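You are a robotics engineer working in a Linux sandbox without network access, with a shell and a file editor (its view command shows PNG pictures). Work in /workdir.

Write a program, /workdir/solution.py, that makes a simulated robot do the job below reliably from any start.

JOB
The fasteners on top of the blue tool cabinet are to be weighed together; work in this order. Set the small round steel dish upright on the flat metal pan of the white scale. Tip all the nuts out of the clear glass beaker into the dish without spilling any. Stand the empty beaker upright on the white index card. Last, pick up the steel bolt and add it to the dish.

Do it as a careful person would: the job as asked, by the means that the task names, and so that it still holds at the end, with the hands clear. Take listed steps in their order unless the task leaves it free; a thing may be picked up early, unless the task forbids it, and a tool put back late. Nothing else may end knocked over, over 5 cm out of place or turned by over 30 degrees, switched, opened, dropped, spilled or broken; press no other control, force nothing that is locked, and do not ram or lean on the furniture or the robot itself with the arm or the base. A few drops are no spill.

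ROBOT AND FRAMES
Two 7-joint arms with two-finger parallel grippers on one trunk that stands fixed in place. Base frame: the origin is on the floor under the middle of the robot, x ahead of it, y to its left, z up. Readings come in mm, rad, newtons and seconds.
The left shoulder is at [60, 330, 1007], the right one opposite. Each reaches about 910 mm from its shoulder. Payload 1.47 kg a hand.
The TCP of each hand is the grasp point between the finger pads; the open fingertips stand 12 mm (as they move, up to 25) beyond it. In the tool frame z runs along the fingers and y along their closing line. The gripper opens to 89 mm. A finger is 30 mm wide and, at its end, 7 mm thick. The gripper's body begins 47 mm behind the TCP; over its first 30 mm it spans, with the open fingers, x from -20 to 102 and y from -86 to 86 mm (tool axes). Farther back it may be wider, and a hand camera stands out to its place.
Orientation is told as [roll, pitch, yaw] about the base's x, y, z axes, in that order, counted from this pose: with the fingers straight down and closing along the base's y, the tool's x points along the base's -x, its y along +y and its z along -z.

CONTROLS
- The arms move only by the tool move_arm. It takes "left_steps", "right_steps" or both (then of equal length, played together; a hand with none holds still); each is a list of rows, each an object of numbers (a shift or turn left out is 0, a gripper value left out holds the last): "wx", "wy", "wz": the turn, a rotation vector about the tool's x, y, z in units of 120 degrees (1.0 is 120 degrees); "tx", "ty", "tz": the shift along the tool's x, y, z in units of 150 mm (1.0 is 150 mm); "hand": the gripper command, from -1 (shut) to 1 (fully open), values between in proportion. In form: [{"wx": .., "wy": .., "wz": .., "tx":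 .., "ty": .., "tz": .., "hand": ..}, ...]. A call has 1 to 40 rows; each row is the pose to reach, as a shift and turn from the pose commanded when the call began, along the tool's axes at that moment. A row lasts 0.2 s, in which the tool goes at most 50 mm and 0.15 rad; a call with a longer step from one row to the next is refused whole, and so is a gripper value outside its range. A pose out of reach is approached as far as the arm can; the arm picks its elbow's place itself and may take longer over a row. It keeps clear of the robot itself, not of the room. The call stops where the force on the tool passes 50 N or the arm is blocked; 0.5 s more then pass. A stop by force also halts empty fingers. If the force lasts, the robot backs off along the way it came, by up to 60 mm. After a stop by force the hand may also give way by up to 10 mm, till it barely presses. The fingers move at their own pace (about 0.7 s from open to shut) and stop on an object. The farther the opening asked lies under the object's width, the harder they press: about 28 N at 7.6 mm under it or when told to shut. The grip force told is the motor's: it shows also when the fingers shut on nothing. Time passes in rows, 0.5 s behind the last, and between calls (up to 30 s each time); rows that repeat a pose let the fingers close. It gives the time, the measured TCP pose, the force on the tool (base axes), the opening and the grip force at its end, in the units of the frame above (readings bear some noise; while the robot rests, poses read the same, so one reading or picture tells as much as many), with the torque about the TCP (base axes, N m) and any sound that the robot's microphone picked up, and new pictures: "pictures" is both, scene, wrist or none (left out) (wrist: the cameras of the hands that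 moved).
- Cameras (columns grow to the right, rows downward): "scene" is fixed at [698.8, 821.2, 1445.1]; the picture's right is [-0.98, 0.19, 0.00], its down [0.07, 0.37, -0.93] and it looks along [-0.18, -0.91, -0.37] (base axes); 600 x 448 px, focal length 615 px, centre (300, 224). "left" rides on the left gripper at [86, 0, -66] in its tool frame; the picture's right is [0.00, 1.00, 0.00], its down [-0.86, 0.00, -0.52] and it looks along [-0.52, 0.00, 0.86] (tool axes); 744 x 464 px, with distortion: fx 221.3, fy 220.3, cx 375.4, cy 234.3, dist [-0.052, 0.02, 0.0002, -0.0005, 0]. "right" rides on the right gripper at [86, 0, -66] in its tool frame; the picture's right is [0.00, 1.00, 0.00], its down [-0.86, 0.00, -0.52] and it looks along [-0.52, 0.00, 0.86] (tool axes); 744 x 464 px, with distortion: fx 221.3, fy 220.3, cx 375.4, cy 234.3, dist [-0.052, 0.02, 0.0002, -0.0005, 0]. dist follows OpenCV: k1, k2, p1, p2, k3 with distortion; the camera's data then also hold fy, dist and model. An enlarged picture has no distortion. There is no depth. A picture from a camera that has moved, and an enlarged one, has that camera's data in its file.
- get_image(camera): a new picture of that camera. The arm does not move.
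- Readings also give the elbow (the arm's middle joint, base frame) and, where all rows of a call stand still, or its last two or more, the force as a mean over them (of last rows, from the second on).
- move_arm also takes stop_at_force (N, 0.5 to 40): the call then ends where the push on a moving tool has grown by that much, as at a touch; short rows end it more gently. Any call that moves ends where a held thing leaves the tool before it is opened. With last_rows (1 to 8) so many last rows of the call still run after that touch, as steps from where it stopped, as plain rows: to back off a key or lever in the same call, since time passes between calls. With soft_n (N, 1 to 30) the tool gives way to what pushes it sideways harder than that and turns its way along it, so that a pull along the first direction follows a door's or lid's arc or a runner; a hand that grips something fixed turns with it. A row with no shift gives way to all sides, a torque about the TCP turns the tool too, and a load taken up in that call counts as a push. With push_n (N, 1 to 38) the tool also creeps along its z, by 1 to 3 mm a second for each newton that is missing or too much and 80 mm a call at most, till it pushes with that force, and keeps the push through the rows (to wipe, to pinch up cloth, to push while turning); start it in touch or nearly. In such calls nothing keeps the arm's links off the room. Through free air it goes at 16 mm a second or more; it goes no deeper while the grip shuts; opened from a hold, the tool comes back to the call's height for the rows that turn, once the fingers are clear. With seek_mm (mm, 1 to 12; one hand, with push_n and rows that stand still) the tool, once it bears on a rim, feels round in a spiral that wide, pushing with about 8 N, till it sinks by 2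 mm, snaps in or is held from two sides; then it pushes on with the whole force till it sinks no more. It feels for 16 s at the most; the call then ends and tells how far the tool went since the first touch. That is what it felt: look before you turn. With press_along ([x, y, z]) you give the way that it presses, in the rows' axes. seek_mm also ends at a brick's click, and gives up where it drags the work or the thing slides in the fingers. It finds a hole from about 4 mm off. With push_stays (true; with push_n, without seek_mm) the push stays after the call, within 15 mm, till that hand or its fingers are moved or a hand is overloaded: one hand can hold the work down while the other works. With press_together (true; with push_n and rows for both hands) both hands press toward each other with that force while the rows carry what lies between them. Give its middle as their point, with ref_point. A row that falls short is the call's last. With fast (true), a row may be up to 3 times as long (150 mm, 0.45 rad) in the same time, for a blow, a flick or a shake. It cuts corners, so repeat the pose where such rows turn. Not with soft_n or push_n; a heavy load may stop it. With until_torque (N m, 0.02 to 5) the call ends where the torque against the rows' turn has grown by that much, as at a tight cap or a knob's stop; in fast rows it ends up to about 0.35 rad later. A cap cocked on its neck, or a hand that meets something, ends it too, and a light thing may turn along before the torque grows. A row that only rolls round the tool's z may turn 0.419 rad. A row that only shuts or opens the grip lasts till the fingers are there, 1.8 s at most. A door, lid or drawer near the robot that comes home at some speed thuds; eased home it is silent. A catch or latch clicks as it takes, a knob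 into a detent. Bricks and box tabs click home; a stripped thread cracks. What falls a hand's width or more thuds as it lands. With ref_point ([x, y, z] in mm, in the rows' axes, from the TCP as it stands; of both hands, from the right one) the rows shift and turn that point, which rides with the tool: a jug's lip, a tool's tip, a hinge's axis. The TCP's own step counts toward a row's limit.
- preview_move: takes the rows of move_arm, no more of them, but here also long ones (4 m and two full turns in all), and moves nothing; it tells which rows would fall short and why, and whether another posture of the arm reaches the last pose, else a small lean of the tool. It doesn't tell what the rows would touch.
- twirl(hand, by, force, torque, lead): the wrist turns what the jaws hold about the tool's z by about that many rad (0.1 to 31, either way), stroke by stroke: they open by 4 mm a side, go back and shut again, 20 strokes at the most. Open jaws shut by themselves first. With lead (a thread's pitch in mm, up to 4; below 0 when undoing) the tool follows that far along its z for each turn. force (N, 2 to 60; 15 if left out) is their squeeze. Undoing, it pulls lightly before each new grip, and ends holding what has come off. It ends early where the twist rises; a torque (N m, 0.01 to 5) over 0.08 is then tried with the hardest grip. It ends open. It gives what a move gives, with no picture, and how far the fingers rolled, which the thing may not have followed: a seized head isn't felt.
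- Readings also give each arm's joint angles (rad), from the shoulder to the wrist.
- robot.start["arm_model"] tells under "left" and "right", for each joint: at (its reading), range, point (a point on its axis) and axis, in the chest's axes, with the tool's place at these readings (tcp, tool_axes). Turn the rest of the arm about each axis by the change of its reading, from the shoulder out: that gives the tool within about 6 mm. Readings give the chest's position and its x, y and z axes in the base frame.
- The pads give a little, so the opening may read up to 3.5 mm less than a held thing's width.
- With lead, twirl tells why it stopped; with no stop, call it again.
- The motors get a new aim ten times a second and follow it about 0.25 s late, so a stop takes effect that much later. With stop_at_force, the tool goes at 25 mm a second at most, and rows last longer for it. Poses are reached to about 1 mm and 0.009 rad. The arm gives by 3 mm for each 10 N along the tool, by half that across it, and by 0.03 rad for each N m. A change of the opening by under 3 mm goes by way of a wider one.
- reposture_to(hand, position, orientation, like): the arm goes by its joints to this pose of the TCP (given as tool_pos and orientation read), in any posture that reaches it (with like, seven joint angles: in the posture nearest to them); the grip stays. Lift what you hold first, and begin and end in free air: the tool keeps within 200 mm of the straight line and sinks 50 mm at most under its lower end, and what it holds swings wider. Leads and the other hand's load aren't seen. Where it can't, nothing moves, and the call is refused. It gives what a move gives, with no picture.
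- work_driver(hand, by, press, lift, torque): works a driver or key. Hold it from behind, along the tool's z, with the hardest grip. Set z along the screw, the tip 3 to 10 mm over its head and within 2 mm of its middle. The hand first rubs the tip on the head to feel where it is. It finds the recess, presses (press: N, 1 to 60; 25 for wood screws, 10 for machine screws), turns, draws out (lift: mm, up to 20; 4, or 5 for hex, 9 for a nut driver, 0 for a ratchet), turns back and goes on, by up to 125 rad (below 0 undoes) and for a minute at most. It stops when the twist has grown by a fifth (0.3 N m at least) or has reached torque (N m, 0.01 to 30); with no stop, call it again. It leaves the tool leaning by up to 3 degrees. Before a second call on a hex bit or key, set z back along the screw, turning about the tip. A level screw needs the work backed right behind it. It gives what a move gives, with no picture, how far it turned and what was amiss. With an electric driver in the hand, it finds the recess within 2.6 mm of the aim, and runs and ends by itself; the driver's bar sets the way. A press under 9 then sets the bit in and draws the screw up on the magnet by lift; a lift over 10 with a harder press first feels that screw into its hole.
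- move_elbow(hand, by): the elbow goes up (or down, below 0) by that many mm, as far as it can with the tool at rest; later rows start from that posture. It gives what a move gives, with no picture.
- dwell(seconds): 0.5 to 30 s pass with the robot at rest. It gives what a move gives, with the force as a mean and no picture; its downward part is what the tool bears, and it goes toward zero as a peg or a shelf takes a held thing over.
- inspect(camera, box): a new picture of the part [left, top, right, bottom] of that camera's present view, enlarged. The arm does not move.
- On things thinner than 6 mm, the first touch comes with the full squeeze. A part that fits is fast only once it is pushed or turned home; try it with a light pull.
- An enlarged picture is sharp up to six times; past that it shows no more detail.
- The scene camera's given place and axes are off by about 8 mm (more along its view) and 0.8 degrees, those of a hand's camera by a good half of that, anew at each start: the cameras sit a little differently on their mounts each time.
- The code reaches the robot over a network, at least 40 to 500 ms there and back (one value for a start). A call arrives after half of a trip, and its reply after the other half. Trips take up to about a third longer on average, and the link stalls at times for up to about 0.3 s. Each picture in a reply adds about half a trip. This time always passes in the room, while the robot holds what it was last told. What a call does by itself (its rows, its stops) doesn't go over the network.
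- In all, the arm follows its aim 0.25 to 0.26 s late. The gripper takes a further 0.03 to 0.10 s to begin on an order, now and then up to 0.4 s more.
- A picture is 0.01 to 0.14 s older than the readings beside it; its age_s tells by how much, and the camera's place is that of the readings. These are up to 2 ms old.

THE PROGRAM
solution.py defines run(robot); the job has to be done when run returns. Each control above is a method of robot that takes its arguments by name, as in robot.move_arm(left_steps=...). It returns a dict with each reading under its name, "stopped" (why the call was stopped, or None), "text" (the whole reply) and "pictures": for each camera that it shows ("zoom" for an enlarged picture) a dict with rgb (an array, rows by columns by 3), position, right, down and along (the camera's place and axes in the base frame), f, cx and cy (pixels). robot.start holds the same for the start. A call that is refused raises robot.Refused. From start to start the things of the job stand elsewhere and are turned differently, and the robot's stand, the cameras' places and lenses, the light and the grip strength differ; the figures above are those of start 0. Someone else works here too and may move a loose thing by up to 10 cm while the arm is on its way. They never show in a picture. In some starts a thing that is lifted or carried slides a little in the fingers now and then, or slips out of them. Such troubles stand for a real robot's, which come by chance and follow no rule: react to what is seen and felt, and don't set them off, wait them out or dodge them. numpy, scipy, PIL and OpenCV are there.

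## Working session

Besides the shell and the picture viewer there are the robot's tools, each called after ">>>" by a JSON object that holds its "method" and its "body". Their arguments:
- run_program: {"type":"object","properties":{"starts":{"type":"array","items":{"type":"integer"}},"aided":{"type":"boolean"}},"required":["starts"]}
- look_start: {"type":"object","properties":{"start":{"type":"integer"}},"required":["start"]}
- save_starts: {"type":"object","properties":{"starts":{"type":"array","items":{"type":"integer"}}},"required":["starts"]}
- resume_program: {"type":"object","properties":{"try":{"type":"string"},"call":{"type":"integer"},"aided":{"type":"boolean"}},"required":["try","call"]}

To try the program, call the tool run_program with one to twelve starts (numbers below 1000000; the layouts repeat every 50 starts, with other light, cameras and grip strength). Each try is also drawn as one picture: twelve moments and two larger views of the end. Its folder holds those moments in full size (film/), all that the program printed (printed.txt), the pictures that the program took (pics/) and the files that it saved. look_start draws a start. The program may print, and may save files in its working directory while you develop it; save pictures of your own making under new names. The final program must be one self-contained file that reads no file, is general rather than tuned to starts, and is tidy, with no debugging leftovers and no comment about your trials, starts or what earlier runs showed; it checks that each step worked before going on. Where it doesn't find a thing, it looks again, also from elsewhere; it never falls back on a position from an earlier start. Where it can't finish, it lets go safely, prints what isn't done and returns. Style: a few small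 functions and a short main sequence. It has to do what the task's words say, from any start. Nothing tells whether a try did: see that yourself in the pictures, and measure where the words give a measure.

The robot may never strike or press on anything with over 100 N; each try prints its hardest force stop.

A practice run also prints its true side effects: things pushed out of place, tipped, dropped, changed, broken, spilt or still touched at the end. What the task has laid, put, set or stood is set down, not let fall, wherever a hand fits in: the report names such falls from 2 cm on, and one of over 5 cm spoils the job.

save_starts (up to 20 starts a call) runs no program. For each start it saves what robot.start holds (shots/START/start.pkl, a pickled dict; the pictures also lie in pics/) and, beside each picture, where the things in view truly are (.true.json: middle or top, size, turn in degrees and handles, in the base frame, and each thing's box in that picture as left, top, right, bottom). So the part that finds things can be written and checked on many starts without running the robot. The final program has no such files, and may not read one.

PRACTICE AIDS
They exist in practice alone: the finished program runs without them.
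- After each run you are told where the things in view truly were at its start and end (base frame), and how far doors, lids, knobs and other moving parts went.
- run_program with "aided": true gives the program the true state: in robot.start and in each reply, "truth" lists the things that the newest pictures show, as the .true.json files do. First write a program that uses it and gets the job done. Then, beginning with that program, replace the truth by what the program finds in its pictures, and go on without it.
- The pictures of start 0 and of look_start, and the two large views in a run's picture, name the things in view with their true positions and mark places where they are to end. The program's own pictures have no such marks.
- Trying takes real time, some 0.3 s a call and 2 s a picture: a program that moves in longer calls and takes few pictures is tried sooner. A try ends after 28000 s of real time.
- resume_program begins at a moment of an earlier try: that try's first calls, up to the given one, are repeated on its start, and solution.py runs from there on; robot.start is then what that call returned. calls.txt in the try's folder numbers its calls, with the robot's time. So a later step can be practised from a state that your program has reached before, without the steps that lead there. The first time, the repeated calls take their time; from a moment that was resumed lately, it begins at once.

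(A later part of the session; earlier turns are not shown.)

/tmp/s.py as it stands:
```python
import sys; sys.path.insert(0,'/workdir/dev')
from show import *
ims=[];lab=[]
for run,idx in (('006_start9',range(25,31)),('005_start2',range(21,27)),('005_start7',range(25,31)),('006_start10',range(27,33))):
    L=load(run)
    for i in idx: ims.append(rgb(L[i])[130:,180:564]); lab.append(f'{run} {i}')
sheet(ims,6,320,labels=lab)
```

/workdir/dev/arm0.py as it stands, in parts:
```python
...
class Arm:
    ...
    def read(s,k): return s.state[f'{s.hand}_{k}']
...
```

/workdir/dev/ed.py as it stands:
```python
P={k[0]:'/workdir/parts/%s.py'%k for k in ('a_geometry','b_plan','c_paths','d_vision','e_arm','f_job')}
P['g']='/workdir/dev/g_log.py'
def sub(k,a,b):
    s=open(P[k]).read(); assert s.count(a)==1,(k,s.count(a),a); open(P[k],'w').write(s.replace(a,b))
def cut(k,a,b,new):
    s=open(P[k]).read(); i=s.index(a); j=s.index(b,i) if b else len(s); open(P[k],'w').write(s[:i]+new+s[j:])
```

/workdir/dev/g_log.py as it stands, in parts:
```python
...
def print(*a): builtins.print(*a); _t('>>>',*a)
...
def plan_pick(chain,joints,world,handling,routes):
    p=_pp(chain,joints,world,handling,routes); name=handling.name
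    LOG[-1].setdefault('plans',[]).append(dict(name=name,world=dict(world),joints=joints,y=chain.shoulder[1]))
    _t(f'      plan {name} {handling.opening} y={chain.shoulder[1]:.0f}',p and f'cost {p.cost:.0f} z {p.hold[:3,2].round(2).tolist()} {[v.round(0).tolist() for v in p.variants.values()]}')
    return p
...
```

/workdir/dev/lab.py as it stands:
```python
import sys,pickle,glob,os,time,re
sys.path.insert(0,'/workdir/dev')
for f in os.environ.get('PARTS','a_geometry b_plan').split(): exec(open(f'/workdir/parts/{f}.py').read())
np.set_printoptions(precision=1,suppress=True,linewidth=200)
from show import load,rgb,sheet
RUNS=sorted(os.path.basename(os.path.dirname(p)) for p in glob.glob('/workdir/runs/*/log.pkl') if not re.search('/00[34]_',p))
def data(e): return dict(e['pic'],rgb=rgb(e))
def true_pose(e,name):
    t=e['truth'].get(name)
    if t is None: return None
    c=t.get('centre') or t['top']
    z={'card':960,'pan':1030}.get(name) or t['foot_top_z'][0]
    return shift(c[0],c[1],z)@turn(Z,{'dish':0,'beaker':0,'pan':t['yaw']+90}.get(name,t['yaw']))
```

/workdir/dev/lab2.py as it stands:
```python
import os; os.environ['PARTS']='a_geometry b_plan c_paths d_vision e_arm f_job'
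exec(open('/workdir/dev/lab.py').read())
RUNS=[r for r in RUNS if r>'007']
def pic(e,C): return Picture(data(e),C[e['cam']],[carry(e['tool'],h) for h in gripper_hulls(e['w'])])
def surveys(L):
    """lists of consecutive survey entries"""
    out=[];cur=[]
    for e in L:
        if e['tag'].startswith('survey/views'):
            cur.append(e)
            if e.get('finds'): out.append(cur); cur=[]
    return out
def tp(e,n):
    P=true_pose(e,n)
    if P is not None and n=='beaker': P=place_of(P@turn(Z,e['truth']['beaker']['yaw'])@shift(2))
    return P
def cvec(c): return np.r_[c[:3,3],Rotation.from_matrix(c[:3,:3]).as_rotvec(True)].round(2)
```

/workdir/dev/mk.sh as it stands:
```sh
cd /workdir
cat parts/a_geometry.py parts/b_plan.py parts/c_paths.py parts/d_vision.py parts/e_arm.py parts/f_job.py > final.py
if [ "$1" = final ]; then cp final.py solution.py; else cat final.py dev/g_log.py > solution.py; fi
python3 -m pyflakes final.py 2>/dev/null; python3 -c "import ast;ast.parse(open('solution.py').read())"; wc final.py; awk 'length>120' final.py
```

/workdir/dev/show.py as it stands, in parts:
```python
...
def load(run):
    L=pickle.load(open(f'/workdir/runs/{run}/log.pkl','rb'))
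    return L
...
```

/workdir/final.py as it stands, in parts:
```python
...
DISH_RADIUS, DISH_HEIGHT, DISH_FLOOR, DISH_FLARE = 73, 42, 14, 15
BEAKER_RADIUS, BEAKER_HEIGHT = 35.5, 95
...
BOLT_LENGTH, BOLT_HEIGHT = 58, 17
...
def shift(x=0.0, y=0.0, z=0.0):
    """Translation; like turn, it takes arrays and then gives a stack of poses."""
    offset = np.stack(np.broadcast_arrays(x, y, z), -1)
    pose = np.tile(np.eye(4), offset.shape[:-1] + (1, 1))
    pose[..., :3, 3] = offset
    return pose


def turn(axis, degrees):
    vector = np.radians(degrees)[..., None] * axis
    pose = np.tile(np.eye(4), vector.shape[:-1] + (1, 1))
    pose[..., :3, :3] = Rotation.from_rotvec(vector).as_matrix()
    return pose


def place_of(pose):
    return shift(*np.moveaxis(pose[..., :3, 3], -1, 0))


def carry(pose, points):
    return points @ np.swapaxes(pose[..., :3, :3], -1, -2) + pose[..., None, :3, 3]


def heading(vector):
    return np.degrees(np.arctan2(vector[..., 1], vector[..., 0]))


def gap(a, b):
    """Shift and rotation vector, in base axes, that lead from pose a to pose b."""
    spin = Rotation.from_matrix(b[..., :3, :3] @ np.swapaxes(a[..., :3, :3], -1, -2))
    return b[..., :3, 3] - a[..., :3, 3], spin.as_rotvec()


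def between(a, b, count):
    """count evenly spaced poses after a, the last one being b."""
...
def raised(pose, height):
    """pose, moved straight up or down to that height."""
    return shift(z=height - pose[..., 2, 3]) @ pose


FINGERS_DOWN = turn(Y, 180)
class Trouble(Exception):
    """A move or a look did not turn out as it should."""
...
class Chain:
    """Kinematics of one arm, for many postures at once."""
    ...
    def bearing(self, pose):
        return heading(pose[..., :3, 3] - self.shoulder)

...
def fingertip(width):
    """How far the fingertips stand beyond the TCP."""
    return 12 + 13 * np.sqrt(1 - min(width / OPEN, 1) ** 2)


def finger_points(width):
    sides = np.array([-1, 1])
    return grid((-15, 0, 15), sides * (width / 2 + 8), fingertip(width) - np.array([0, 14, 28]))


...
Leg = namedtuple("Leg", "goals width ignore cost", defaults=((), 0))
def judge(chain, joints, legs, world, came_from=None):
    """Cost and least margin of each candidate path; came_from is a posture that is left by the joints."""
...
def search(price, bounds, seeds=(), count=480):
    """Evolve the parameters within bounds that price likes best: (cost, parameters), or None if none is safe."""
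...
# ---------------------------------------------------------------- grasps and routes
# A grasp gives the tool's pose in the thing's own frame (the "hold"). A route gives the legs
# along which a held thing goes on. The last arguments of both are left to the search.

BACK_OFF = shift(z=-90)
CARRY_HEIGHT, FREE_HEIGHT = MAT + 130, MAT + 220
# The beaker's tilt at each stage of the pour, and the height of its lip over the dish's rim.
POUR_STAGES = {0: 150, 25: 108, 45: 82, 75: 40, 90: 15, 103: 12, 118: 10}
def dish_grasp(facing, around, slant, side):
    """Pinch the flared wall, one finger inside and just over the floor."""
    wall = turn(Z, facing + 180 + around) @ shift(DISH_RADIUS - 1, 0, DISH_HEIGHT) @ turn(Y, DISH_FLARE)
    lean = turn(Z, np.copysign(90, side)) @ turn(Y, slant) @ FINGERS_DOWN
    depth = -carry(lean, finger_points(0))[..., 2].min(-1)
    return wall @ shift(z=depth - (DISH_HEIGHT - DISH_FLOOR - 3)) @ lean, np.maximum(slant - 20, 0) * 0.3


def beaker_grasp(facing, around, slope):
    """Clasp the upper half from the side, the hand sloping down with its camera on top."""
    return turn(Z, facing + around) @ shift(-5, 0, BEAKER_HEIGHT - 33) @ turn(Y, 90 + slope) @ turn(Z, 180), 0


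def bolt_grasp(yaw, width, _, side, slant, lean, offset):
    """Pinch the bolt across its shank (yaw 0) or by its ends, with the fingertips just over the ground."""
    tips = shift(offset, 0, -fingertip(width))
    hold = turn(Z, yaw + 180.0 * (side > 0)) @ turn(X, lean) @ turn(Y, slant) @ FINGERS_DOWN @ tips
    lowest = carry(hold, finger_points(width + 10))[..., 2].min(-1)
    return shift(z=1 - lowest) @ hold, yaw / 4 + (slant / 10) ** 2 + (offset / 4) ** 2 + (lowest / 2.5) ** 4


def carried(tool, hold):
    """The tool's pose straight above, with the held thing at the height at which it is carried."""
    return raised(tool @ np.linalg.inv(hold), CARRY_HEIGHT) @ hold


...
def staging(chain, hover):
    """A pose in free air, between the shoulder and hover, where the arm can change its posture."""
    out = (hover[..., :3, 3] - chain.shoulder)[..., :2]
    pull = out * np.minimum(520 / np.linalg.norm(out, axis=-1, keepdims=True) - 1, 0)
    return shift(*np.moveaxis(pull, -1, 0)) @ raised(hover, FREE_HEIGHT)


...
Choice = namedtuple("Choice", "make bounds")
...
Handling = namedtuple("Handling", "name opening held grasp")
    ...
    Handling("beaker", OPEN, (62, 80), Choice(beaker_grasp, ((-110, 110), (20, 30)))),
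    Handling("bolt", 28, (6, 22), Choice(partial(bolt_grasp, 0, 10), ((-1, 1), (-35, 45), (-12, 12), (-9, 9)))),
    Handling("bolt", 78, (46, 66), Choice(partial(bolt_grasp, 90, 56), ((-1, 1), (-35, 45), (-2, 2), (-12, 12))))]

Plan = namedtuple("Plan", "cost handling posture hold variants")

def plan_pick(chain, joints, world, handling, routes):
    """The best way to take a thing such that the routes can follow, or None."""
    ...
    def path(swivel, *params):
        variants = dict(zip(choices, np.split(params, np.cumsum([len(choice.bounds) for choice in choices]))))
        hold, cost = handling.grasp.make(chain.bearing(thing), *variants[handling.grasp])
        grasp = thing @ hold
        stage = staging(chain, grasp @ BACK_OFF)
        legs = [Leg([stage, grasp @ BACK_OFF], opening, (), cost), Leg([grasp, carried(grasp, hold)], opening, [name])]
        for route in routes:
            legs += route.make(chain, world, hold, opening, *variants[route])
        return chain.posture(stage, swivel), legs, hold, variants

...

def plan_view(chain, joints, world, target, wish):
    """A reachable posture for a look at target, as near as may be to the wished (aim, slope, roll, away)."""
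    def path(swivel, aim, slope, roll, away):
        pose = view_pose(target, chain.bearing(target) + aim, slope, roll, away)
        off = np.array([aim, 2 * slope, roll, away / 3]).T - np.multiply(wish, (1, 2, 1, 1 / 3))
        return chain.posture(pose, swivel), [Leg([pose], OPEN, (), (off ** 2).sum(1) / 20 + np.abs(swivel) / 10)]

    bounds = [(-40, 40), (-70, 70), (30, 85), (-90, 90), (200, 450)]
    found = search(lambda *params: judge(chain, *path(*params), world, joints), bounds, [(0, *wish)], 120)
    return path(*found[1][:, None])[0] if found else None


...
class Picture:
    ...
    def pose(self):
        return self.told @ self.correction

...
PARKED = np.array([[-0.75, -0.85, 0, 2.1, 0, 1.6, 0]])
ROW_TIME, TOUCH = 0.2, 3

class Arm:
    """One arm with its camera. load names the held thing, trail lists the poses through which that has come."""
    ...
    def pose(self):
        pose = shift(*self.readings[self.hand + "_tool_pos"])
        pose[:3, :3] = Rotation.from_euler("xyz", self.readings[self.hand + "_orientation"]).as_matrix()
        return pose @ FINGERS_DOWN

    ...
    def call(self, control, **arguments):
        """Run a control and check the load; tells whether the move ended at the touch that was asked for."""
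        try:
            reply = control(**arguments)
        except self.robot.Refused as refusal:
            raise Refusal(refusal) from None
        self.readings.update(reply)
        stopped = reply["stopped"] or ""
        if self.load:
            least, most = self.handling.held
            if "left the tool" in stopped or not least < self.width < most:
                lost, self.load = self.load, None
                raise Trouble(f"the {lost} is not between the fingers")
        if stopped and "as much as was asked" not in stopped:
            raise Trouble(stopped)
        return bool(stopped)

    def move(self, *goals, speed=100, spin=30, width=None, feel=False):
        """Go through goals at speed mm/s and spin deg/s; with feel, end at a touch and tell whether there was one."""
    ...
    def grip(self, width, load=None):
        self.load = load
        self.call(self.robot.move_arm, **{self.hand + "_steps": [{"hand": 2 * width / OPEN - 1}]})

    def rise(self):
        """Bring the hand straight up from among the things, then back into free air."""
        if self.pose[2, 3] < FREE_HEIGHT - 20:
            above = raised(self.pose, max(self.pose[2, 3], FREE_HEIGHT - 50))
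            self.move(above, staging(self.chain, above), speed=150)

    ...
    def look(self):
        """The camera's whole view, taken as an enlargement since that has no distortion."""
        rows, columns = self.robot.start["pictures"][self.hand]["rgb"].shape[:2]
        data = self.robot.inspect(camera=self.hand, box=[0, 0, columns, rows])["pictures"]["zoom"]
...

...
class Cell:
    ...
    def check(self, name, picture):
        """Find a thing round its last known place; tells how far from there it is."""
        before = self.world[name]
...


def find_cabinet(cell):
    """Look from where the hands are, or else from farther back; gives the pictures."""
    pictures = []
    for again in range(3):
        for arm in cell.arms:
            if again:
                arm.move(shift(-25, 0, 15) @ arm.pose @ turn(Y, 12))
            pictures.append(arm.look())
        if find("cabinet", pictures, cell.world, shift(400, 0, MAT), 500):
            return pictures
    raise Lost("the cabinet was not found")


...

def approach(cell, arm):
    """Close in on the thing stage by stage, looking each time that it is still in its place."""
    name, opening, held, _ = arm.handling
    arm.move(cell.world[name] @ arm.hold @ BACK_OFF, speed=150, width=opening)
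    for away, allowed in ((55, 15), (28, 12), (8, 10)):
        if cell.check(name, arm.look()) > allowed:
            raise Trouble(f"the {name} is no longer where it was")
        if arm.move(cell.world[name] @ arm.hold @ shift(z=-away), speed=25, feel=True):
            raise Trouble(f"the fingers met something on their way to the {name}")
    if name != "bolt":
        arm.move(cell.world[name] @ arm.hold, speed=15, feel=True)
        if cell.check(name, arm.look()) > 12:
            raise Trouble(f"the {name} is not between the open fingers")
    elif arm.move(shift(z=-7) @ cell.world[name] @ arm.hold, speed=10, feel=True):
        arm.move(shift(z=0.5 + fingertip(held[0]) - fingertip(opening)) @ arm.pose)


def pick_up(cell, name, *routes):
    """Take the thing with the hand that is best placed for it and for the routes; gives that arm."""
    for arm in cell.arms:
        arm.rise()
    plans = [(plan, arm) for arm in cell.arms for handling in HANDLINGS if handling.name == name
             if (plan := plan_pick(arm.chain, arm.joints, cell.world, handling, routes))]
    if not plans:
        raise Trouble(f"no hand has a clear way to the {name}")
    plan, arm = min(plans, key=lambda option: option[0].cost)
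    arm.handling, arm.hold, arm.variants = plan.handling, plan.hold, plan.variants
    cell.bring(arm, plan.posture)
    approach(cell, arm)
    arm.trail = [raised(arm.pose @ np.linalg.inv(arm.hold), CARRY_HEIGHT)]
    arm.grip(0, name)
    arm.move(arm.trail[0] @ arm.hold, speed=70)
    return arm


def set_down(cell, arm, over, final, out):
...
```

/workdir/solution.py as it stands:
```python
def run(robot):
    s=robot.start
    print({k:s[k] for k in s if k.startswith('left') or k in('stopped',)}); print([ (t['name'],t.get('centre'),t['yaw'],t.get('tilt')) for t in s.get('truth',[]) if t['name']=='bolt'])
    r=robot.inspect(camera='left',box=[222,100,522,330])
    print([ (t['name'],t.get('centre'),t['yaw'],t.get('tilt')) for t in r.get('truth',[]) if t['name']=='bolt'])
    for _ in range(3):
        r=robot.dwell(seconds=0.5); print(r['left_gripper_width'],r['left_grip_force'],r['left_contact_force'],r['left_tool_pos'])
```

View /tmp/m.png

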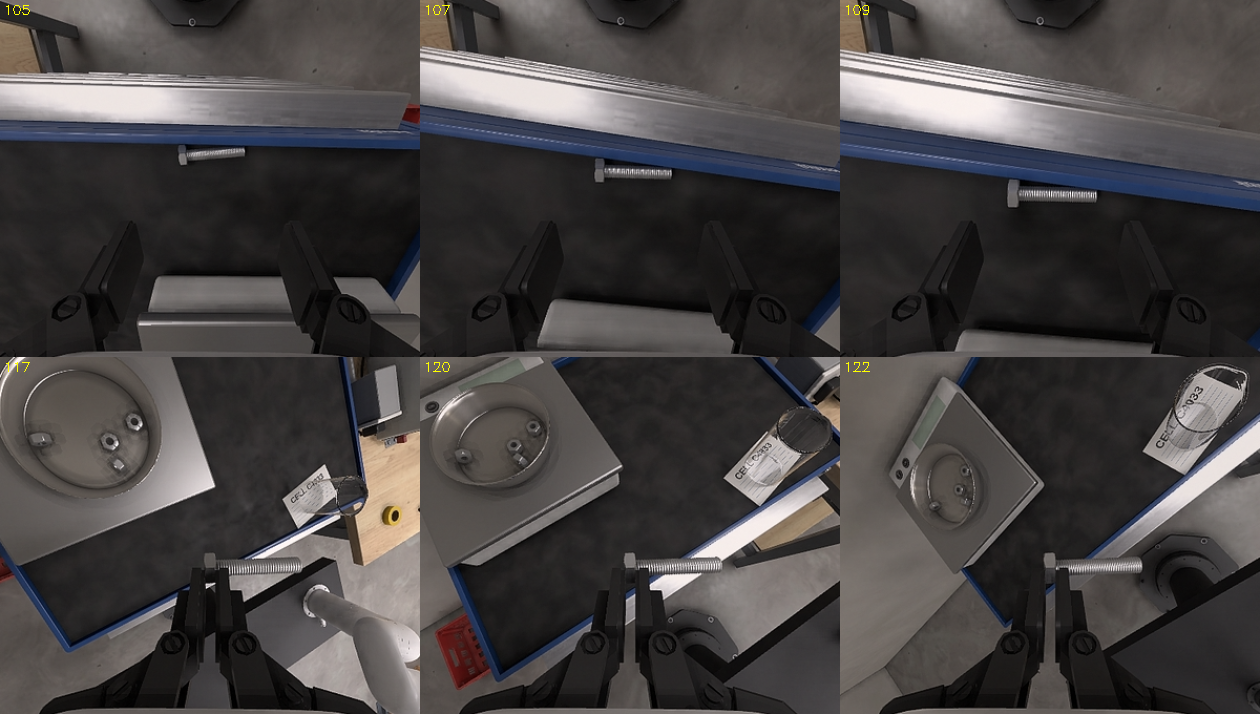

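>>> {"method": "resume_program", "body": {"try": "018_start48", "call": 92, "aided": true}}

```text
start 48: the program ran to its end; ended at 205 s after 4 calls; force stops 0; side effects: nut dish bolt8 is still touched; picture: runs/019_start48/film.png
truly, at the start (base frame, mm): steel parts dish middle [779.0, -241.0, 981.0], turned 104.0 degrees; bench scale pan top [710.0, 140.0, 1030.0], turned -90.0 degrees; lab beaker middle [630.0, -162.0, 1007.0], turned 90.0 degrees; card top [499.0, -218.0, 962.0], turned 100.0 degrees; bolt middle [455.0, 71.0, 969.0], turned 94.0 degrees; nut dish top [779.0, -241.0, 974.0], turned 104.0 degrees; index card middle [499.0, -218.0, 961.0], turned -76.0 degrees
truly, at the end (base frame, mm): steel parts dish middle [705.0, 133.0, 1051.0], turned 138.0 degrees; bench scale pan top [710.0, 140.0, 1030.0], turned -90.0 degrees; lab beaker middle [498.0, -218.0, 1010.0], turned 79.0 degrees; nut middle [717.0, 145.0, 1052.0], turned -6.0 degrees; nut middle [714.0, 133.0, 1048.0], turned 53.0 degrees; card top [499.0, -218.0, 962.0], turned 100.0 degrees; bolt middle [455.0, 94.0, 969.0], turned 97.0 degrees; nut dish top [705.0, 133.0, 1044.0], turned 138.0 degrees; top tool cabinet drawer middle [569.0, -30.0, 872.0], slid to 0.0 (shut 0.0, open 375.0); second tool cabinet drawer middle [569.0, -30.0, 779.0], slid to 0.0 (shut 0.0, open 375.0); bench scale middle [742.0, 140.0, 995.0], turned 90.0 degrees; index card middle [499.0, -218.0, 961.0], turned -76.0 degrees; third tool cabinet drawer middle [569.0, -30.0, 685.0], slid to 0.0 (shut 0.0, open 375.0); insulating tape middle [298.0, -590.0, 869.0], turned -90.0 degrees; scale power key middle [858.0, 205.0, 1015.0], slid to -0.0 (shut 0.0, open 2.0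); tester power switch middle [526.0, -605.0, 910.0], turned to -30.0 degrees (shut -30.0, open 30.0)
truly, parts that move: tester power switch turns from -30 (shut) to 30 (open) degrees: -30 at the start, -30 to -30 on the way, -30 at the end; tester mode dial turns from -66 (shut) to 66 (open) degrees: -66 at the start, -66 to -66 on the way, -66 at the end; scale power key slides from 0 (shut) to 2 (open) mm: -0 at the start, -0 to -0 on the way, -0 at the end; top tool cabinet drawer slides from 0 (shut) to 375 (open) mm: 0 at the start, 0 to 0 on the way, 0 at the end; scale tare key slides from 0 (shut) to 2 (open) mm: -0 at the start, -0 to -0 on the way, -0 at the end; first aid cabinet door turns from 0 (shut) to 105 (open) degrees: 0 at the start, 0 to 0 on the way, 0 at the end; second tool cabinet drawer slides from 0 (shut) to 375 (open) mm: 0 at the start, 0 to 0 on the way, 0 at the end; third tool cabinet drawer slides from 0 (shut) to 375 (open) mm: 0 at the start, 0 to 0 on the way, 0 at the end
{'stopped': None, 'left_tool_pos': [468.2, 70.9, 997.3], 'left_orientation': [0.009, 0.075, 0.138], 'left_contact_force': [2.5, -0.6, 9.3], 'left_mean force': [1.05, -0.58, 6.61], 'left_wrist_torque': [-0.04, 0.06, -0.11], 'left_gripper_width': 6.8, 'left_grip_force': 26.8, 'left_joint angles': [0.525, 0.079, 0.023, 1.848, 0.04, 1.279, -2.47], 'left_elbow': [122.5, 290.7, 1293.9], "left joints allow a turn about the tool's z of": [0.524, -5.411]}
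[('bolt', [455.0, 94.0, 969.0], 97.0, 8)]
[('bolt', [455.0, 94.0, 969.0], 97.0, 8)]
6.8 26.0 [1.3, -1.0, 10.4] [468.5, 70.9, 997.3]
6.8 26.7 [0.8, -0.3, 11.1] [468.5, 70.9, 997.5]
6.8 26.9 [0.8, 0.1, 11.4] [468.5, 70.9, 997.5]
```

```bash
cd /workdir && cp -r parts old/parts_v1 && python3 - <<'E'
exec(open('dev/ed.py').read())
# grasps
sub('c','''# A grasp gives the tool's pose in the thing's own frame (the "hold"). A route gives the legs
# along which a held thing goes on. The last arguments of both are left to the search.
''','''# A grasp gives the tool's pose in the thing's own frame (the "hold"). A route gives the legs
# along which a held thing goes on. The last arguments of both are left to the search.

# aside is the shift from the hold to where the hand comes down before it edges in.
Grasp = namedtuple("Grasp", "hold cost aside", defaults=(0, shift([0])))
''')
sub('c','''    return wall @ shift(z=depth - (DISH_HEIGHT - DISH_FLOOR - 3)) @ lean, np.maximum(slant - 20, 0) * 0.3''',
'''    return Grasp(wall @ shift(z=depth - (DISH_HEIGHT - DISH_FLOOR - 3)) @ lean, np.maximum(slant - 20, 0) * 0.3)''')
sub('c','''    return turn(Z, facing + around) @ shift(-5, 0, BEAKER_HEIGHT - 33) @ turn(Y, 90 + slope) @ turn(Z, 180), 0''',
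'''    return Grasp(turn(Z, facing + around) @ shift(-5, 0, BEAKER_HEIGHT - 33) @ turn(Y, 90 + slope) @ turn(Z, 180))''')
cut('c','def bolt_grasp(','def carried(','''def low_pinch(yaw, lean, slant, offset, width):
    """A grasp of that width with the fingertips just over the ground."""
    hold = turn(Z, yaw) @ shift(offset) @ turn(X, lean) @ turn(Y, slant) @ FINGERS_DOWN @ shift(z=-fingertip(width))
    lowest = carry(hold, finger_points(width + 10))[..., 2].min(-1)
    return Grasp(shift(z=1 - lowest) @ hold, (slant / 10) ** 2 + (offset / 4) ** 2 + (lowest / 2.5) ** 4)


def shank_grasp(_, side, slant, lean, offset):
    return low_pinch(180.0 * (side > 0), lean, slant, offset, 10)


def ends_grasp(_, side, slant, skew, offset):
    """Pinch the bolt by its ends, for where it lies along a wall and no finger fits in between."""
    yaw = np.copysign(90, side) + skew
    hold, cost, _ = low_pinch(yaw, 0, slant, offset, BOLT_LENGTH)
    return Grasp(hold, cost + 20 + (skew / 10) ** 2, place_of(turn(Z, yaw) @ shift(offset)))


''')
cut('c','    Handling("bolt", 28','\nPlan = ','''    Handling("bolt", 28, (6, 22), Choice(shank_grasp, ((-1, 1), (-35, 45), (-12, 12), (-9, 9)))),
    Handling("bolt", 78, (46, 66), Choice(ends_grasp, ((-1, 1), (-35, 45), (-30, 30), (-15, 15))))]
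''')
sub('c','Plan = namedtuple("Plan", "cost handling posture hold variants")','Plan = namedtuple("Plan", "cost handling posture hold aside variants")')
cut('c','        hold, cost = handling.grasp.make','def plan_view(','''        hold, cost, aside = handling.grasp.make(chain.bearing(thing), *variants[handling.grasp])
        entry = thing @ aside @ hold
        stage = staging(chain, entry @ BACK_OFF)
        legs = [Leg([stage, entry @ BACK_OFF], opening, (), cost),
                Leg([entry, thing @ hold, carried(thing @ hold, hold)], opening, [name])]
        for route in routes:
            legs += route.make(chain, world, hold, opening, *variants[route])
        return chain.posture(stage, swivel), legs, hold, aside, variants

    bounds = [(-50, 50)] + [bound for choice in choices for bound in choice.bounds]
    found = search(lambda *params: judge(chain, *path(*params)[:2], world, joints), bounds)
    if found:
        posture, _, hold, aside, variants = path(*found[1][:, None])
        return Plan(found[0], handling, posture, hold[0], aside[0], {route: variants[route][:, 0] for route in routes})


''')
# load bookkeeping
sub('e','ROW_TIME, TOUCH = 0.2, 3','ROW_TIME, TOUCH, SHUT = 0.2, 3, 1.5')
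cut('e','        if self.load:\n            least, most','        if stopped and "as much','''        if self.load and self.width < SHUT:
            lost, self.load = self.load, None
            raise Trouble(f"the {lost} is not between the fingers")
''')
cut('f','def approach(','def pick_up(','''def approach(cell, arm, aside):
    """Close in on the thing stage by stage, looking each time that it is still in its place."""
    name, entry = arm.handling.name, aside @ arm.hold
    arm.move(cell.world[name] @ entry @ BACK_OFF, speed=150, width=arm.handling.opening)
    for away, allowed in ((55, 15), (28, 12), (8, 10)):
        if cell.check(name, arm.look()) > allowed:
            raise Trouble(f"the {name} is no longer where it was")
        if arm.move(cell.world[name] @ entry @ shift(z=-away), speed=25, feel=True):
            raise Trouble(f"the fingers met something on their way to the {name}")
    if name == "bolt":
        return feel_for_bolt(arm, cell.world[name], aside)
    arm.move(cell.world[name] @ arm.hold, speed=15, feel=True)
    if cell.check(name, arm.look()) > 12:
        raise Trouble(f"the {name} is not between the open fingers")


def feel_for_bolt(arm, bolt, aside):
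    """Touch the ground, rise by as much as the closing fingers reach out, and edge in as far as there is room."""
    if arm.move(shift(z=-10) @ bolt @ aside @ arm.hold, speed=10, feel=True):
        arm.move(shift(z=0.5 + fingertip(arm.handling.held[0]) - fingertip(arm.handling.opening)) @ arm.pose)
    arm.move(raised(bolt @ np.linalg.inv(aside) @ arm.hold, arm.pose[2, 3]), speed=10, feel=True)


''')
sub('f','''    approach(cell, arm)
''','''    approach(cell, arm, plan.aside)
''')
sub('f','''    arm.grip(0, name)
''','''    arm.grip(0, name)
    if not plan.handling.held[0] < arm.width < plan.handling.held[1]:
        arm.grip(plan.handling.opening)
        raise Trouble(f"the fingers have not closed on the {name} as they should")
''')
sub('f','''    for arm in cell.arms:
        if arm.load:
''','''    for arm in cell.arms:
        if arm.load:
            arm.grip(0, arm.load)
''')
E
sh dev/mk.sh; grep -h "left the tool" runs/01[015]*/trace.txt | sed 's/ q \[[^]]*\]//' | cut -c1-260 | head -20; cat /tmp/t5.py | head -40
```

```text
 1177  6620 54019 final.py
#32 79.9 set_dish_on_scale/pick_up r [685.4, -266.4, 1113.7] F [-1.2, -0.3, 0.4] w 0.0 STOPPED stopped in row 10 (right hand): the held thing left the tool; the commanded pose is now the measured one 
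#32 74.5 set_dish_on_scale/pick_up r [603.3, -103.1, 1112.9] F [-0.7, 0.5, 1.4] w 0.2 STOPPED stopped in row 10 (right hand): the held thing left the tool; the commanded pose is now the measured one 
#54 115.6 pour_nuts/pick_up r [482.1, -107.3, 1132.7] F [-0.4, -0.3, 1.3] w 0.0 STOPPED stopped in row 10 (right hand): the held thing left the tool; the commanded pose is now the measured one 
#124 261.9 add_bolt/pick_up l [501.3, -14.8, 1069.3] F [-0.3, 0.4, 0.5] w 0.0 STOPPED stopped in row 8 (left hand): the held thing left the tool; the commanded pose is now the measured one 
#155 319.1 add_bolt/pick_up l [498.2, -20.5, 1063.9] F [0.1, 0.0, 1.3] w 0.1 STOPPED stopped in row 8 (left hand): the held thing left the tool; the commanded pose is now the measured one 
#55 128.7 pour_nuts/pick_up l [520.2, -23.2, 1138.7] F [-1.1, -0.6, 1.0] w 0.0 STOPPED stopped in row 10 (left hand): the held thing left the tool; the commanded pose is now the measured one 
#131 293.1 add_bolt/pick_up l [637.2, -60.5, 1090.1] F [-0.7, -0.5, 0.7] w 0.1 STOPPED stopped in row 9 (left hand): the held thing left the tool; the commanded pose is now the measured one 
#111 253.8 add_bolt/pick_up l [490.3, -0.5, 1078.2] F [-0.9, -0.1, 1.2] w 0.0 STOPPED stopped in row 9 (left hand): the held thing left the tool; the commanded pose is now the measured one 
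#142 332.7 add_bolt/pick_up l [535.8, 8.3, 1117.2] F [-0.7, 0.0, 0.3] w 0.3 STOPPED stopped in row 10 (left hand): the held thing left the tool; the commanded pose is now the measured one 
#52 108.5 free_hands r [818.7, -167.2, 1134.8] F [-0.9, 1.0, -0.4] w 0.0 STOPPED stopped in row 1 (right hand): the held thing left the tool; the commanded pose is now the measured one 
exec(open('/workdir/dev/lab2.py').read())
def options(st,w,J):
    out=[]
    for h in HANDS:
        ch=Chain(st,h)
        for H in HANDLINGS[2:]:
            p=plan_pick(ch,J.get(ch.shoulder[1],PARKED),w,H,(INTO_DISH,))
            out.append(p and f"{p.cost:.0f}({np.degrees(np.arccos(-p.hold[2,2])):.0f})")
    return out
for run in RUNS:
    if not run.startswith(('009','010','013')): continue
    L=load(run); st=pickle.load(open(f'/workdir/runs/{run}/model.pkl','rb')); seen=[]
    for e in L:
        ps=[p for p in e.get('plans',[]) if p['name']=='bolt']
        if ps and not any(distance(ps[0]['world']['bolt'],s)<12 for s in seen):
            w=ps[0]['world']; seen.append(w['bolt'])
            if run.startswith('013') and len(seen)==1: continue
            t0=time.time(); print(run[9:],w['bolt'][:3,3].round(0),options(st,w,{p['y']:p['joints'] for p in ps}),round(time.time()-t0))
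```

```bash
cd /workdir && cat final.py > solution.py && cat >> solution.py <<'E'

def run(robot):
    np.set_printoptions(precision=2,suppress=True)
    st=dict(robot.start); arm=Arm.__new__(Arm); arm.robot,arm.hand,arm.readings=robot,'left',st; arm.load=None
    import pickle
    arm.chain=Chain(robot.start if 'arm_model' in robot.start else pickle.load(open('/workdir/runs/016_start103/model.pkl','rb')),'left')
    for _ in range(2):
        arm.grip(0); print(arm.width,st['clock'],st['left_grip_force'])
    above = raised(arm.pose, max(arm.pose[2, 3], FREE_HEIGHT - 50)); goal=staging(arm.chain, above)
    try: arm.rise()
    except Trouble as t: print(t)
    print(goal[:3,3],arm.pose[:3,3],gap(arm.pose,goal)); print(st['text'])
    arm.grip(0); print(arm.width,st['clock'],st['left_grip_force'])
E
```

```text
(no output)
```

>>> {"method": "resume_program", "body": {"try": "018_start48", "call": 92, "aided": true}}

```text
start 48: the program ran to its end; ended at 206 s after 4 calls; force stops 0; side effects: nut dish bolt8 is still touched; picture: runs/020_start48/film.png
truly, at the start (base frame, mm): steel parts dish middle [779.0, -241.0, 981.0], turned 104.0 degrees; bench scale pan top [710.0, 140.0, 1030.0], turned -90.0 degrees; lab beaker middle [630.0, -162.0, 1007.0], turned 90.0 degrees; card top [499.0, -218.0, 962.0], turned 100.0 degrees; bolt middle [455.0, 71.0, 969.0], turned 94.0 degrees; nut dish top [779.0, -241.0, 974.0], turned 104.0 degrees; index card middle [499.0, -218.0, 961.0], turned -76.0 degrees
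truly, at the end (base frame, mm): steel parts dish middle [705.0, 133.0, 1051.0], turned 138.0 degrees; lab beaker middle [498.0, -218.0, 1010.0], turned 79.0 degrees; nut middle [717.0, 145.0, 1052.0], turned -6.0 degrees; nut middle [714.0, 133.0, 1048.0], turned 53.0 degrees; card top [499.0, -218.0, 962.0], turned 100.0 degrees; bolt middle [453.0, 94.0, 1143.0], turned 97.0 degrees; bench scale middle [742.0, 140.0, 995.0], turned 90.0 degrees; top tool cabinet drawer middle [569.0, -30.0, 872.0], slid to 0.0 (shut 0.0, open 375.0); insulating tape middle [298.0, -590.0, 869.0], turned -90.0 degrees; index card middle [499.0, -218.0, 961.0], turned -76.0 degrees; tester power switch middle [526.0, -605.0, 910.0], turned to -30.0 degrees (shut -30.0, open 30.0); second tool cabinet drawer middle [569.0, -30.0, 779.0], slid to 0.0 (shut 0.0, open 375.0); cell tester plug middle [586.0, -495.0, 916.0], turned -90.0 degrees; tester mode dial middle [526.0, -697.0, 910.0], turned to -66.0 degrees (shut -66.0, open 66.0); marker pen middle [268.0, -800.0, 869.0], turned -82.0 degrees
truly, parts that move: top tool cabinet drawer slides from 0 (shut) to 375 (open) mm: 0 at the start, 0 to 0 on the way, 0 at the end; second tool cabinet drawer slides from 0 (shut) to 375 (open) mm: 0 at the start, 0 to 0 on the way, 0 at the end; third tool cabinet drawer slides from 0 (shut) to 375 (open) mm: 0 at the start, 0 to 0 on the way, 0 at the end; tester power switch turns from -30 (shut) to 30 (open) degrees: -30 at the start, -30 to -30 on the way, -30 at the end; fourth tool cabinet drawer slides from 0 (shut) to 375 (open) mm: 0 at the start, 0 to 0 on the way, 0 at the end; tester mode dial turns from -66 (shut) to 66 (open) degrees: -66 at the start, -66 to -66 on the way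, -66 at the end
6.8 202.3 27.0
6.8 203.1 26.3
the left hand fell short of its goal
[ 468.5   70.9 1180. ] [ 466.9   71.  1171.1] (array([ 1.6, -0.1,  8.9]), array([-0.01, -0.01, -0.  ]))
clock: 205.2
left_tool_pos: [466.9, 71.0, 1171.1]
left_orientation: [0.021, 0.08, 0.138]
left_contact_force: [0.1, 0.6, -0.7]
left_wrist_torque: [-0.04, 0.02, 0.0]
left_gripper_width: 6.8
left_grip_force: 26.4
left_joint angles: [0.511, 0.169, 0.044, 1.229, 0.028, 1.82, -2.443]
left_elbow: [145.6, 278.8, 1288.4]
right_tool_pos: [249.3, -506.8, 1207.1]
right_orientation: [0.004, 0.291, 2.396]
right_contact_force: [0.0, 0.4, 0.3]
right_wrist_torque: [0.01, -0.02, -0.03]
right_gripper_width: 34.5
right_grip_force: 0.0
right_joint angles: [-0.724, -0.848, -0.01, 2.098, -0.016, 1.6, 0.01]
right_elbow: [-79.9, -208.5, 1237.1]
left joints allow a turn about the tool's z of: [0.524, -5.585]
chest position: [0.1, -0.1, 1006.9]
chest axes: [[1.0, 0.0, -0.0001], [0.0, 1.0, 0.0], [0.0001, 0.0, 1.0]]
6.8 206.0 25.9
```

```bash
cd /workdir && cat > /tmp/t6.py <<'E'
exec(open('/workdir/dev/lab2.py').read())
run=sys.argv[1]
L=load(run); st=pickle.load(open(f'/workdir/runs/{run}/model.pkl','rb'))
ps=[[p for p in e.get('plans',[]) if p['name']=='bolt'] for e in L]; ps=[p for p in ps if p][0]
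w=dict(ps[0]['world']); J={p['y']:p['joints'] for p in ps}
print(run,{k:v[:3,3].round(0).tolist() for k,v in w.items()})
def options(w):
    out=[]
    for H in HANDLINGS[2:]:
        best=None
        for h in HANDS:
            ch=Chain(st,h); p=plan_pick(ch,J[ch.shoulder[1]],w,H,(INTO_DISH,))
            if p and (not best or p.cost<best.cost): best=p
        p=best
        out.append(p and f"{p.cost:.0f}(slant {np.degrees(np.arccos(-p.hold[2,2])):.0f} skew {(heading(p.hold[:3,1])+45)%90-45:.0f} aside {np.linalg.norm(p.aside[:3,3]):.0f})")
    return out
for where in ('lip','scale'):
  for a in (0,10,20,30,45,70):
    d=max(29*np.sin(np.radians(a))+5*np.cos(np.radians(a)),7)
    if where=='lip': B=w['cabinet']@shift(-220+d,60)@turn(Z,90+a)
    else: B=raised(w['pan'],MAT)@shift(0,-135-d)@turn(Z,a)
    t0=time.time(); print(where,a,B[:3,3].round(0),options(dict(w,bolt=B)),round(time.time()-t0),flush=True)
E
(OMP_NUM_THREADS=1 python3 /tmp/t6.py 016_start127 > /tmp/o0 2>&1 & OMP_NUM_THREADS=1 python3 /tmp/t6.py 015_start110 > /tmp/o1 2>&1; wait); cat /tmp/o0 /tmp/o1
```

```text
016_start127 {'cabinet': [668.0, 22.0, 960.0], 'pan': [703.0, 189.0, 1030.0], 'dish': [703.0, 184.0, 1030.0], 'beaker': [597.0, -205.0, 960.0], 'card': [598.0, -205.0, 960.0], 'bolt': [494.0, -4.0, 960.0]}
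lip 0 [455.  82. 960.] [None, '60(slant 2 skew 0 aside 15)'] 13
lip 10 [458.  82. 960.] [None, '55(slant 5 skew -10 aside 14)'] 11
lip 20 [462.  82. 960.] ['126(slant 18 skew -0 aside 0)', '52(slant 9 skew -20 aside 14)'] 12
lip 30 [467.  82. 960.] ['74(slant 11 skew -0 aside 0)', '51(slant 7 skew -30 aside 11)'] 12
lip 45 [472.  82. 960.] ['41(slant 4 skew 0 aside 0)', '61(slant 0 skew -30 aside 12)'] 12
lip 70 [477.  82. 960.] ['18(slant 6 skew 0 aside 0)', '87(slant 18 skew -30 aside 1)'] 11
scale 0 [703.  47. 960.] [None, '199(slant 35 skew -12 aside 15)'] 11
scale 10 [703.  44. 960.] [None, '194(slant 36 skew -22 aside 14)'] 12
scale 20 [703.  39. 960.] [None, '198(slant 37 skew -30 aside 15)'] 14
scale 30 [703.  35. 960.] [None, None] 15
scale 45 [703.  30. 960.] ['112(slant 25 skew -0 aside 0)', None] 11
scale 70 [703.  25. 960.] ['119(slant 29 skew -0 aside 0)', None] 11
015_start110 {'cabinet': [618.0, 21.0, 960.0], 'pan': [642.0, 188.0, 1030.0], 'dish': [643.0, 189.0, 1030.0], 'beaker': [474.0, -65.0, 960.0], 'card': [475.0, -65.0, 960.0], 'bolt': [423.0, 105.0, 960.0]}
lip 0 [405.  81. 960.] [None, '57(slant 11 skew 0 aside 15)'] 13
lip 10 [408.  81. 960.] [None, '50(slant 6 skew -10 aside 15)'] 12
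lip 20 [413.  81. 960.] ['79(slant 13 skew -0 aside 0)', '46(slant 2 skew -20 aside 13)'] 12
lip 30 [417.  81. 960.] ['61(slant 12 skew 0 aside 0)', '45(slant 6 skew -30 aside 8)'] 12
lip 45 [422.  81. 960.] ['37(slant 5 skew 0 aside 0)', '55(slant 11 skew -30 aside 12)'] 11
lip 70 [427.  81. 960.] ['13(slant 4 skew 0 aside 0)', '81(slant 18 skew -24 aside 6)'] 10
scale 0 [642.  46. 960.] [None, '112(slant 25 skew -7 aside 15)'] 11
scale 10 [642.  43. 960.] [None, '104(slant 25 skew -16 aside 15)'] 13
scale 20 [642.  38. 960.] [None, '92(slant 24 skew -30 aside 15)'] 13
scale 30 [642.  34. 960.] [None, None] 14
scale 45 [642.  29. 960.] ['84(slant 20 skew -0 aside 0)', None] 12
scale 70 [642.  24. 960.] ['45(slant 20 skew -0 aside 0)', None] 10
```

```bash
cd /workdir && python3 - <<'E'
exec(open('dev/ed.py').read())
sub('g',"{[v.round(0).tolist() for v in p.variants.values()]}')","{[v.round(0).tolist() for v in p.variants.values()]} skew {(heading(p.hold[:3,1])+45)%90-45:.0f} aside {np.linalg.norm(p.aside[:3,3]):.0f}')")
E
cat > dev/h_bolt.py <<'E'

# ---- development only: skip the beaker; the bolt is taken up several times
_steps=steps_left
def steps_left(cell): return [s for s in _steps(cell) if s not in (pour_nuts,stand_beaker_on_card)]
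E
sh dev/mk.sh && cat dev/h_bolt.py >> solution.py
```

```text
 1177  6620 54019 final.py
```

>>> {"method": "run_program", "body": {"starts": [98,148,198], "aided": true}}

```text
start 98: the program ran to its end; ended at 205 s after 83 calls; force stops 0; side effects: none; picture: runs/021_start98/film.png
truly, at the start (base frame, mm): steel parts dish middle [779.0, -241.0, 981.0], turned 105.0 degrees; bench scale pan top [710.0, 140.0, 1030.0], turned -90.0 degrees; lab beaker middle [630.0, -162.0, 1007.0], turned 90.0 degrees; card top [499.0, -218.0, 962.0], turned 100.0 degrees; bolt middle [455.0, 71.0, 969.0], turned 94.0 degrees; nut dish top [779.0, -241.0, 974.0], turned 105.0 degrees; index card middle [499.0, -218.0, 961.0], turned -76.0 degrees
truly, at the end (base frame, mm): steel parts dish middle [697.0, 127.0, 1051.0], turned 134.0 degrees; bench scale pan top [710.0, 140.0, 1030.0], turned -90.0 degrees; lab beaker middle [630.0, -162.0, 1007.0], turned 90.0 degrees; nut middle [630.0, -175.0, 968.0], turned 90.0 degrees; nut middle [611.0, -160.0, 968.0], turned 90.0 degrees; nut middle [649.0, -160.0, 968.0], turned 90.0 degrees; card top [499.0, -218.0, 962.0], turned 100.0 degrees; bolt middle [698.0, 125.0, 1053.0], turned 56.0 degrees; nut dish top [697.0, 127.0, 1044.0], turned 134.0 degrees; insulating tape middle [298.0, -590.0, 869.0], turned -90.0 degrees; tester power switch middle [526.0, -605.0, 910.0], turned to -30.0 degrees (shut -30.0, open 30.0); cell tester plug middle [586.0, -495.0, 916.0], turned -90.0 degrees; tester mode dial middle [527.0, -697.0, 910.0], turned to -66.0 degrees (shut -66.0, open 66.0); marker pen middle [268.0, -800.0, 869.0], turned -82.0 degrees
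truly, parts that move: tester power switch turns from -30 (shut) to 30 (open) degrees: -30 at the start, -30 to -30 on the way, -30 at the end; tester mode dial turns from -66 (shut) to 66 (open) degrees: -66 at the start, -66 to -66 on the way, -66 at the end; top tool cabinet drawer slides from 0 (shut) to 375 (open) mm: 0 at the start, 0 to 0 on the way, 0 at the end; scale power key slides from 0 (shut) to 2 (open) mm: -0 at the start, -0 to -0 on the way, -0 at the end; scale tare key slides from 0 (shut) to 2 (open) mm: -0 at the start, -0 to -0 on the way, -0 at the end; first aid cabinet door turns from 0 (shut) to 105 (open) degrees: 0 at the start, 0 to 0 on the way, 0 at the end; second tool cabinet drawer slides from 0 (shut) to 375 (open) mm: 0 at the start, 0 to 0 on the way, 0 at the end; third tool cabinet drawer slides from 0 (shut) to 375 (open) mm: 0 at the start, 0 to 0 on the way, 0 at the end

start 148: the program ran to its end; ended at 194 s after 83 calls; force stops 0; side effects: none; picture: runs/021_start148/film.png
truly, at the start (base frame, mm): steel parts dish middle [779.0, -241.0, 981.0], turned 105.0 degrees; bench scale pan top [710.0, 140.0, 1030.0], turned -90.0 degrees; lab beaker middle [630.0, -162.0, 1007.0], turned 90.0 degrees; card top [499.0, -218.0, 962.0], turned 100.0 degrees; bolt middle [455.0, 71.0, 969.0], turned 94.0 degrees; nut dish top [779.0, -241.0, 974.0], turned 105.0 degrees; index card middle [499.0, -218.0, 961.0], turned -76.0 degrees
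truly, at the end (base frame, mm): steel parts dish middle [711.0, 136.0, 1051.0], turned 109.0 degrees; bench scale pan top [710.0, 140.0, 1030.0], turned -90.0 degrees; lab beaker middle [630.0, -162.0, 1007.0], turned 90.0 degrees; nut middle [630.0, -175.0, 968.0], turned 90.0 degrees; nut middle [611.0, -160.0, 968.0], turned 90.0 degrees; nut middle [649.0, -160.0, 968.0], turned 90.0 degrees; card top [499.0, -218.0, 962.0], turned 100.0 degrees; bolt middle [714.0, 137.0, 1053.0], turned 81.0 degrees; nut dish top [711.0, 136.0, 1044.0], turned 109.0 degrees; insulating tape middle [298.0, -590.0, 869.0], turned -90.0 degrees; tester power switch middle [526.0, -605.0, 910.0], turned to -30.0 degrees (shut -30.0, open 30.0); cell tester plug middle [586.0, -495.0, 916.0], turned -90.0 degrees; tester mode dial middle [527.0, -697.0, 910.0], turned to -66.0 degrees (shut -66.0, open 66.0); marker pen middle [268.0, -800.0, 869.0], turned -82.0 degrees
truly, parts that move: tester power switch turns from -30 (shut) to 30 (open) degrees: -30 at the start, -30 to -30 on the way, -30 at the end; tester mode dial turns from -66 (shut) to 66 (open) degrees: -66 at the start, -66 to -66 on the way, -66 at the end; top tool cabinet drawer slides from 0 (shut) to 375 (open) mm: 0 at the start, 0 to 0 on the way, 0 at the end; scale power key slides from 0 (shut) to 2 (open) mm: -0 at the start, -0 to -0 on the way, -0 at the end; scale tare key slides from 0 (shut) to 2 (open) mm: -0 at the start, -0 to -0 on the way, -0 at the end; first aid cabinet door turns from 0 (shut) to 105 (open) degrees: 0 at the start, 0 to 0 on the way, 0 at the end; second tool cabinet drawer slides from 0 (shut) to 375 (open) mm: 0 at the start, 0 to 0 on the way, 0 at the end; third tool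 cabinet drawer slides from 0 (shut) to 375 (open) mm: 0 at the start, 0 to 0 on the way, 0 at the end

start 198: the program ran to its end; ended at 206 s after 83 calls; force stops 0; side effects: none; picture: runs/021_start198/film.png
truly, at the start (base frame, mm): steel parts dish middle [779.0, -241.0, 981.0], turned 105.0 degrees; bench scale pan top [710.0, 140.0, 1030.0], turned -90.0 degrees; lab beaker middle [630.0, -162.0, 1007.0], turned 90.0 degrees; card top [499.0, -218.0, 962.0], turned 100.0 degrees; bolt middle [455.0, 71.0, 969.0], turned 94.0 degrees; nut dish top [779.0, -241.0, 974.0], turned 105.0 degrees; index card middle [499.0, -218.0, 961.0], turned -76.0 degrees
truly, at the end (base frame, mm): steel parts dish middle [705.0, 135.0, 1051.0], turned 129.0 degrees; bench scale pan top [710.0, 140.0, 1030.0], turned -90.0 degrees; lab beaker middle [630.0, -162.0, 1007.0], turned 90.0 degrees; nut middle [630.0, -175.0, 968.0], turned 90.0 degrees; nut middle [611.0, -160.0, 968.0], turned 90.0 degrees; nut middle [649.0, -160.0, 968.0], turned 90.0 degrees; card top [499.0, -218.0, 962.0], turned 100.0 degrees; bolt middle [704.0, 125.0, 1050.0], turned 176.0 degrees; nut dish top [705.0, 135.0, 1044.0], turned 129.0 degrees; insulating tape middle [298.0, -590.0, 869.0], turned -90.0 degrees; tester power switch middle [526.0, -605.0, 910.0], turned to -30.0 degrees (shut -30.0, open 30.0); cell tester plug middle [586.0, -495.0, 916.0], turned -90.0 degrees; tester mode dial middle [527.0, -697.0, 910.0], turned to -66.0 degrees (shut -66.0, open 66.0); marker pen middle [268.0, -800.0, 869.0], turned -82.0 degrees
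truly, parts that move: tester power switch turns from -30 (shut) to 30 (open) degrees: -30 at the start, -30 to -30 on the way, -30 at the end; tester mode dial turns from -66 (shut) to 66 (open) degrees: -66 at the start, -66 to -66 on the way, -66 at the end; scale power key slides from 0 (shut) to 2 (open) mm: -0 at the start, -0 to -0 on the way, -0 at the end; top tool cabinet drawer slides from 0 (shut) to 375 (open) mm: 0 at the start, 0 to 0 on the way, 0 at the end; scale tare key slides from 0 (shut) to 2 (open) mm: -0 at the start, -0 to -0 on the way, -0 at the end; first aid cabinet door turns from 0 (shut) to 105 (open) degrees: 0 at the start, 0 to 0 on the way, 0 at the end; second tool cabinet drawer slides from 0 (shut) to 375 (open) mm: 0 at the start, 0 to 0 on the way, 0 at the end; third tool cabinet drawer slides from 0 (shut) to 375 (open) mm: 0 at the start, 0 to 0 on the way, 0 at the end
```

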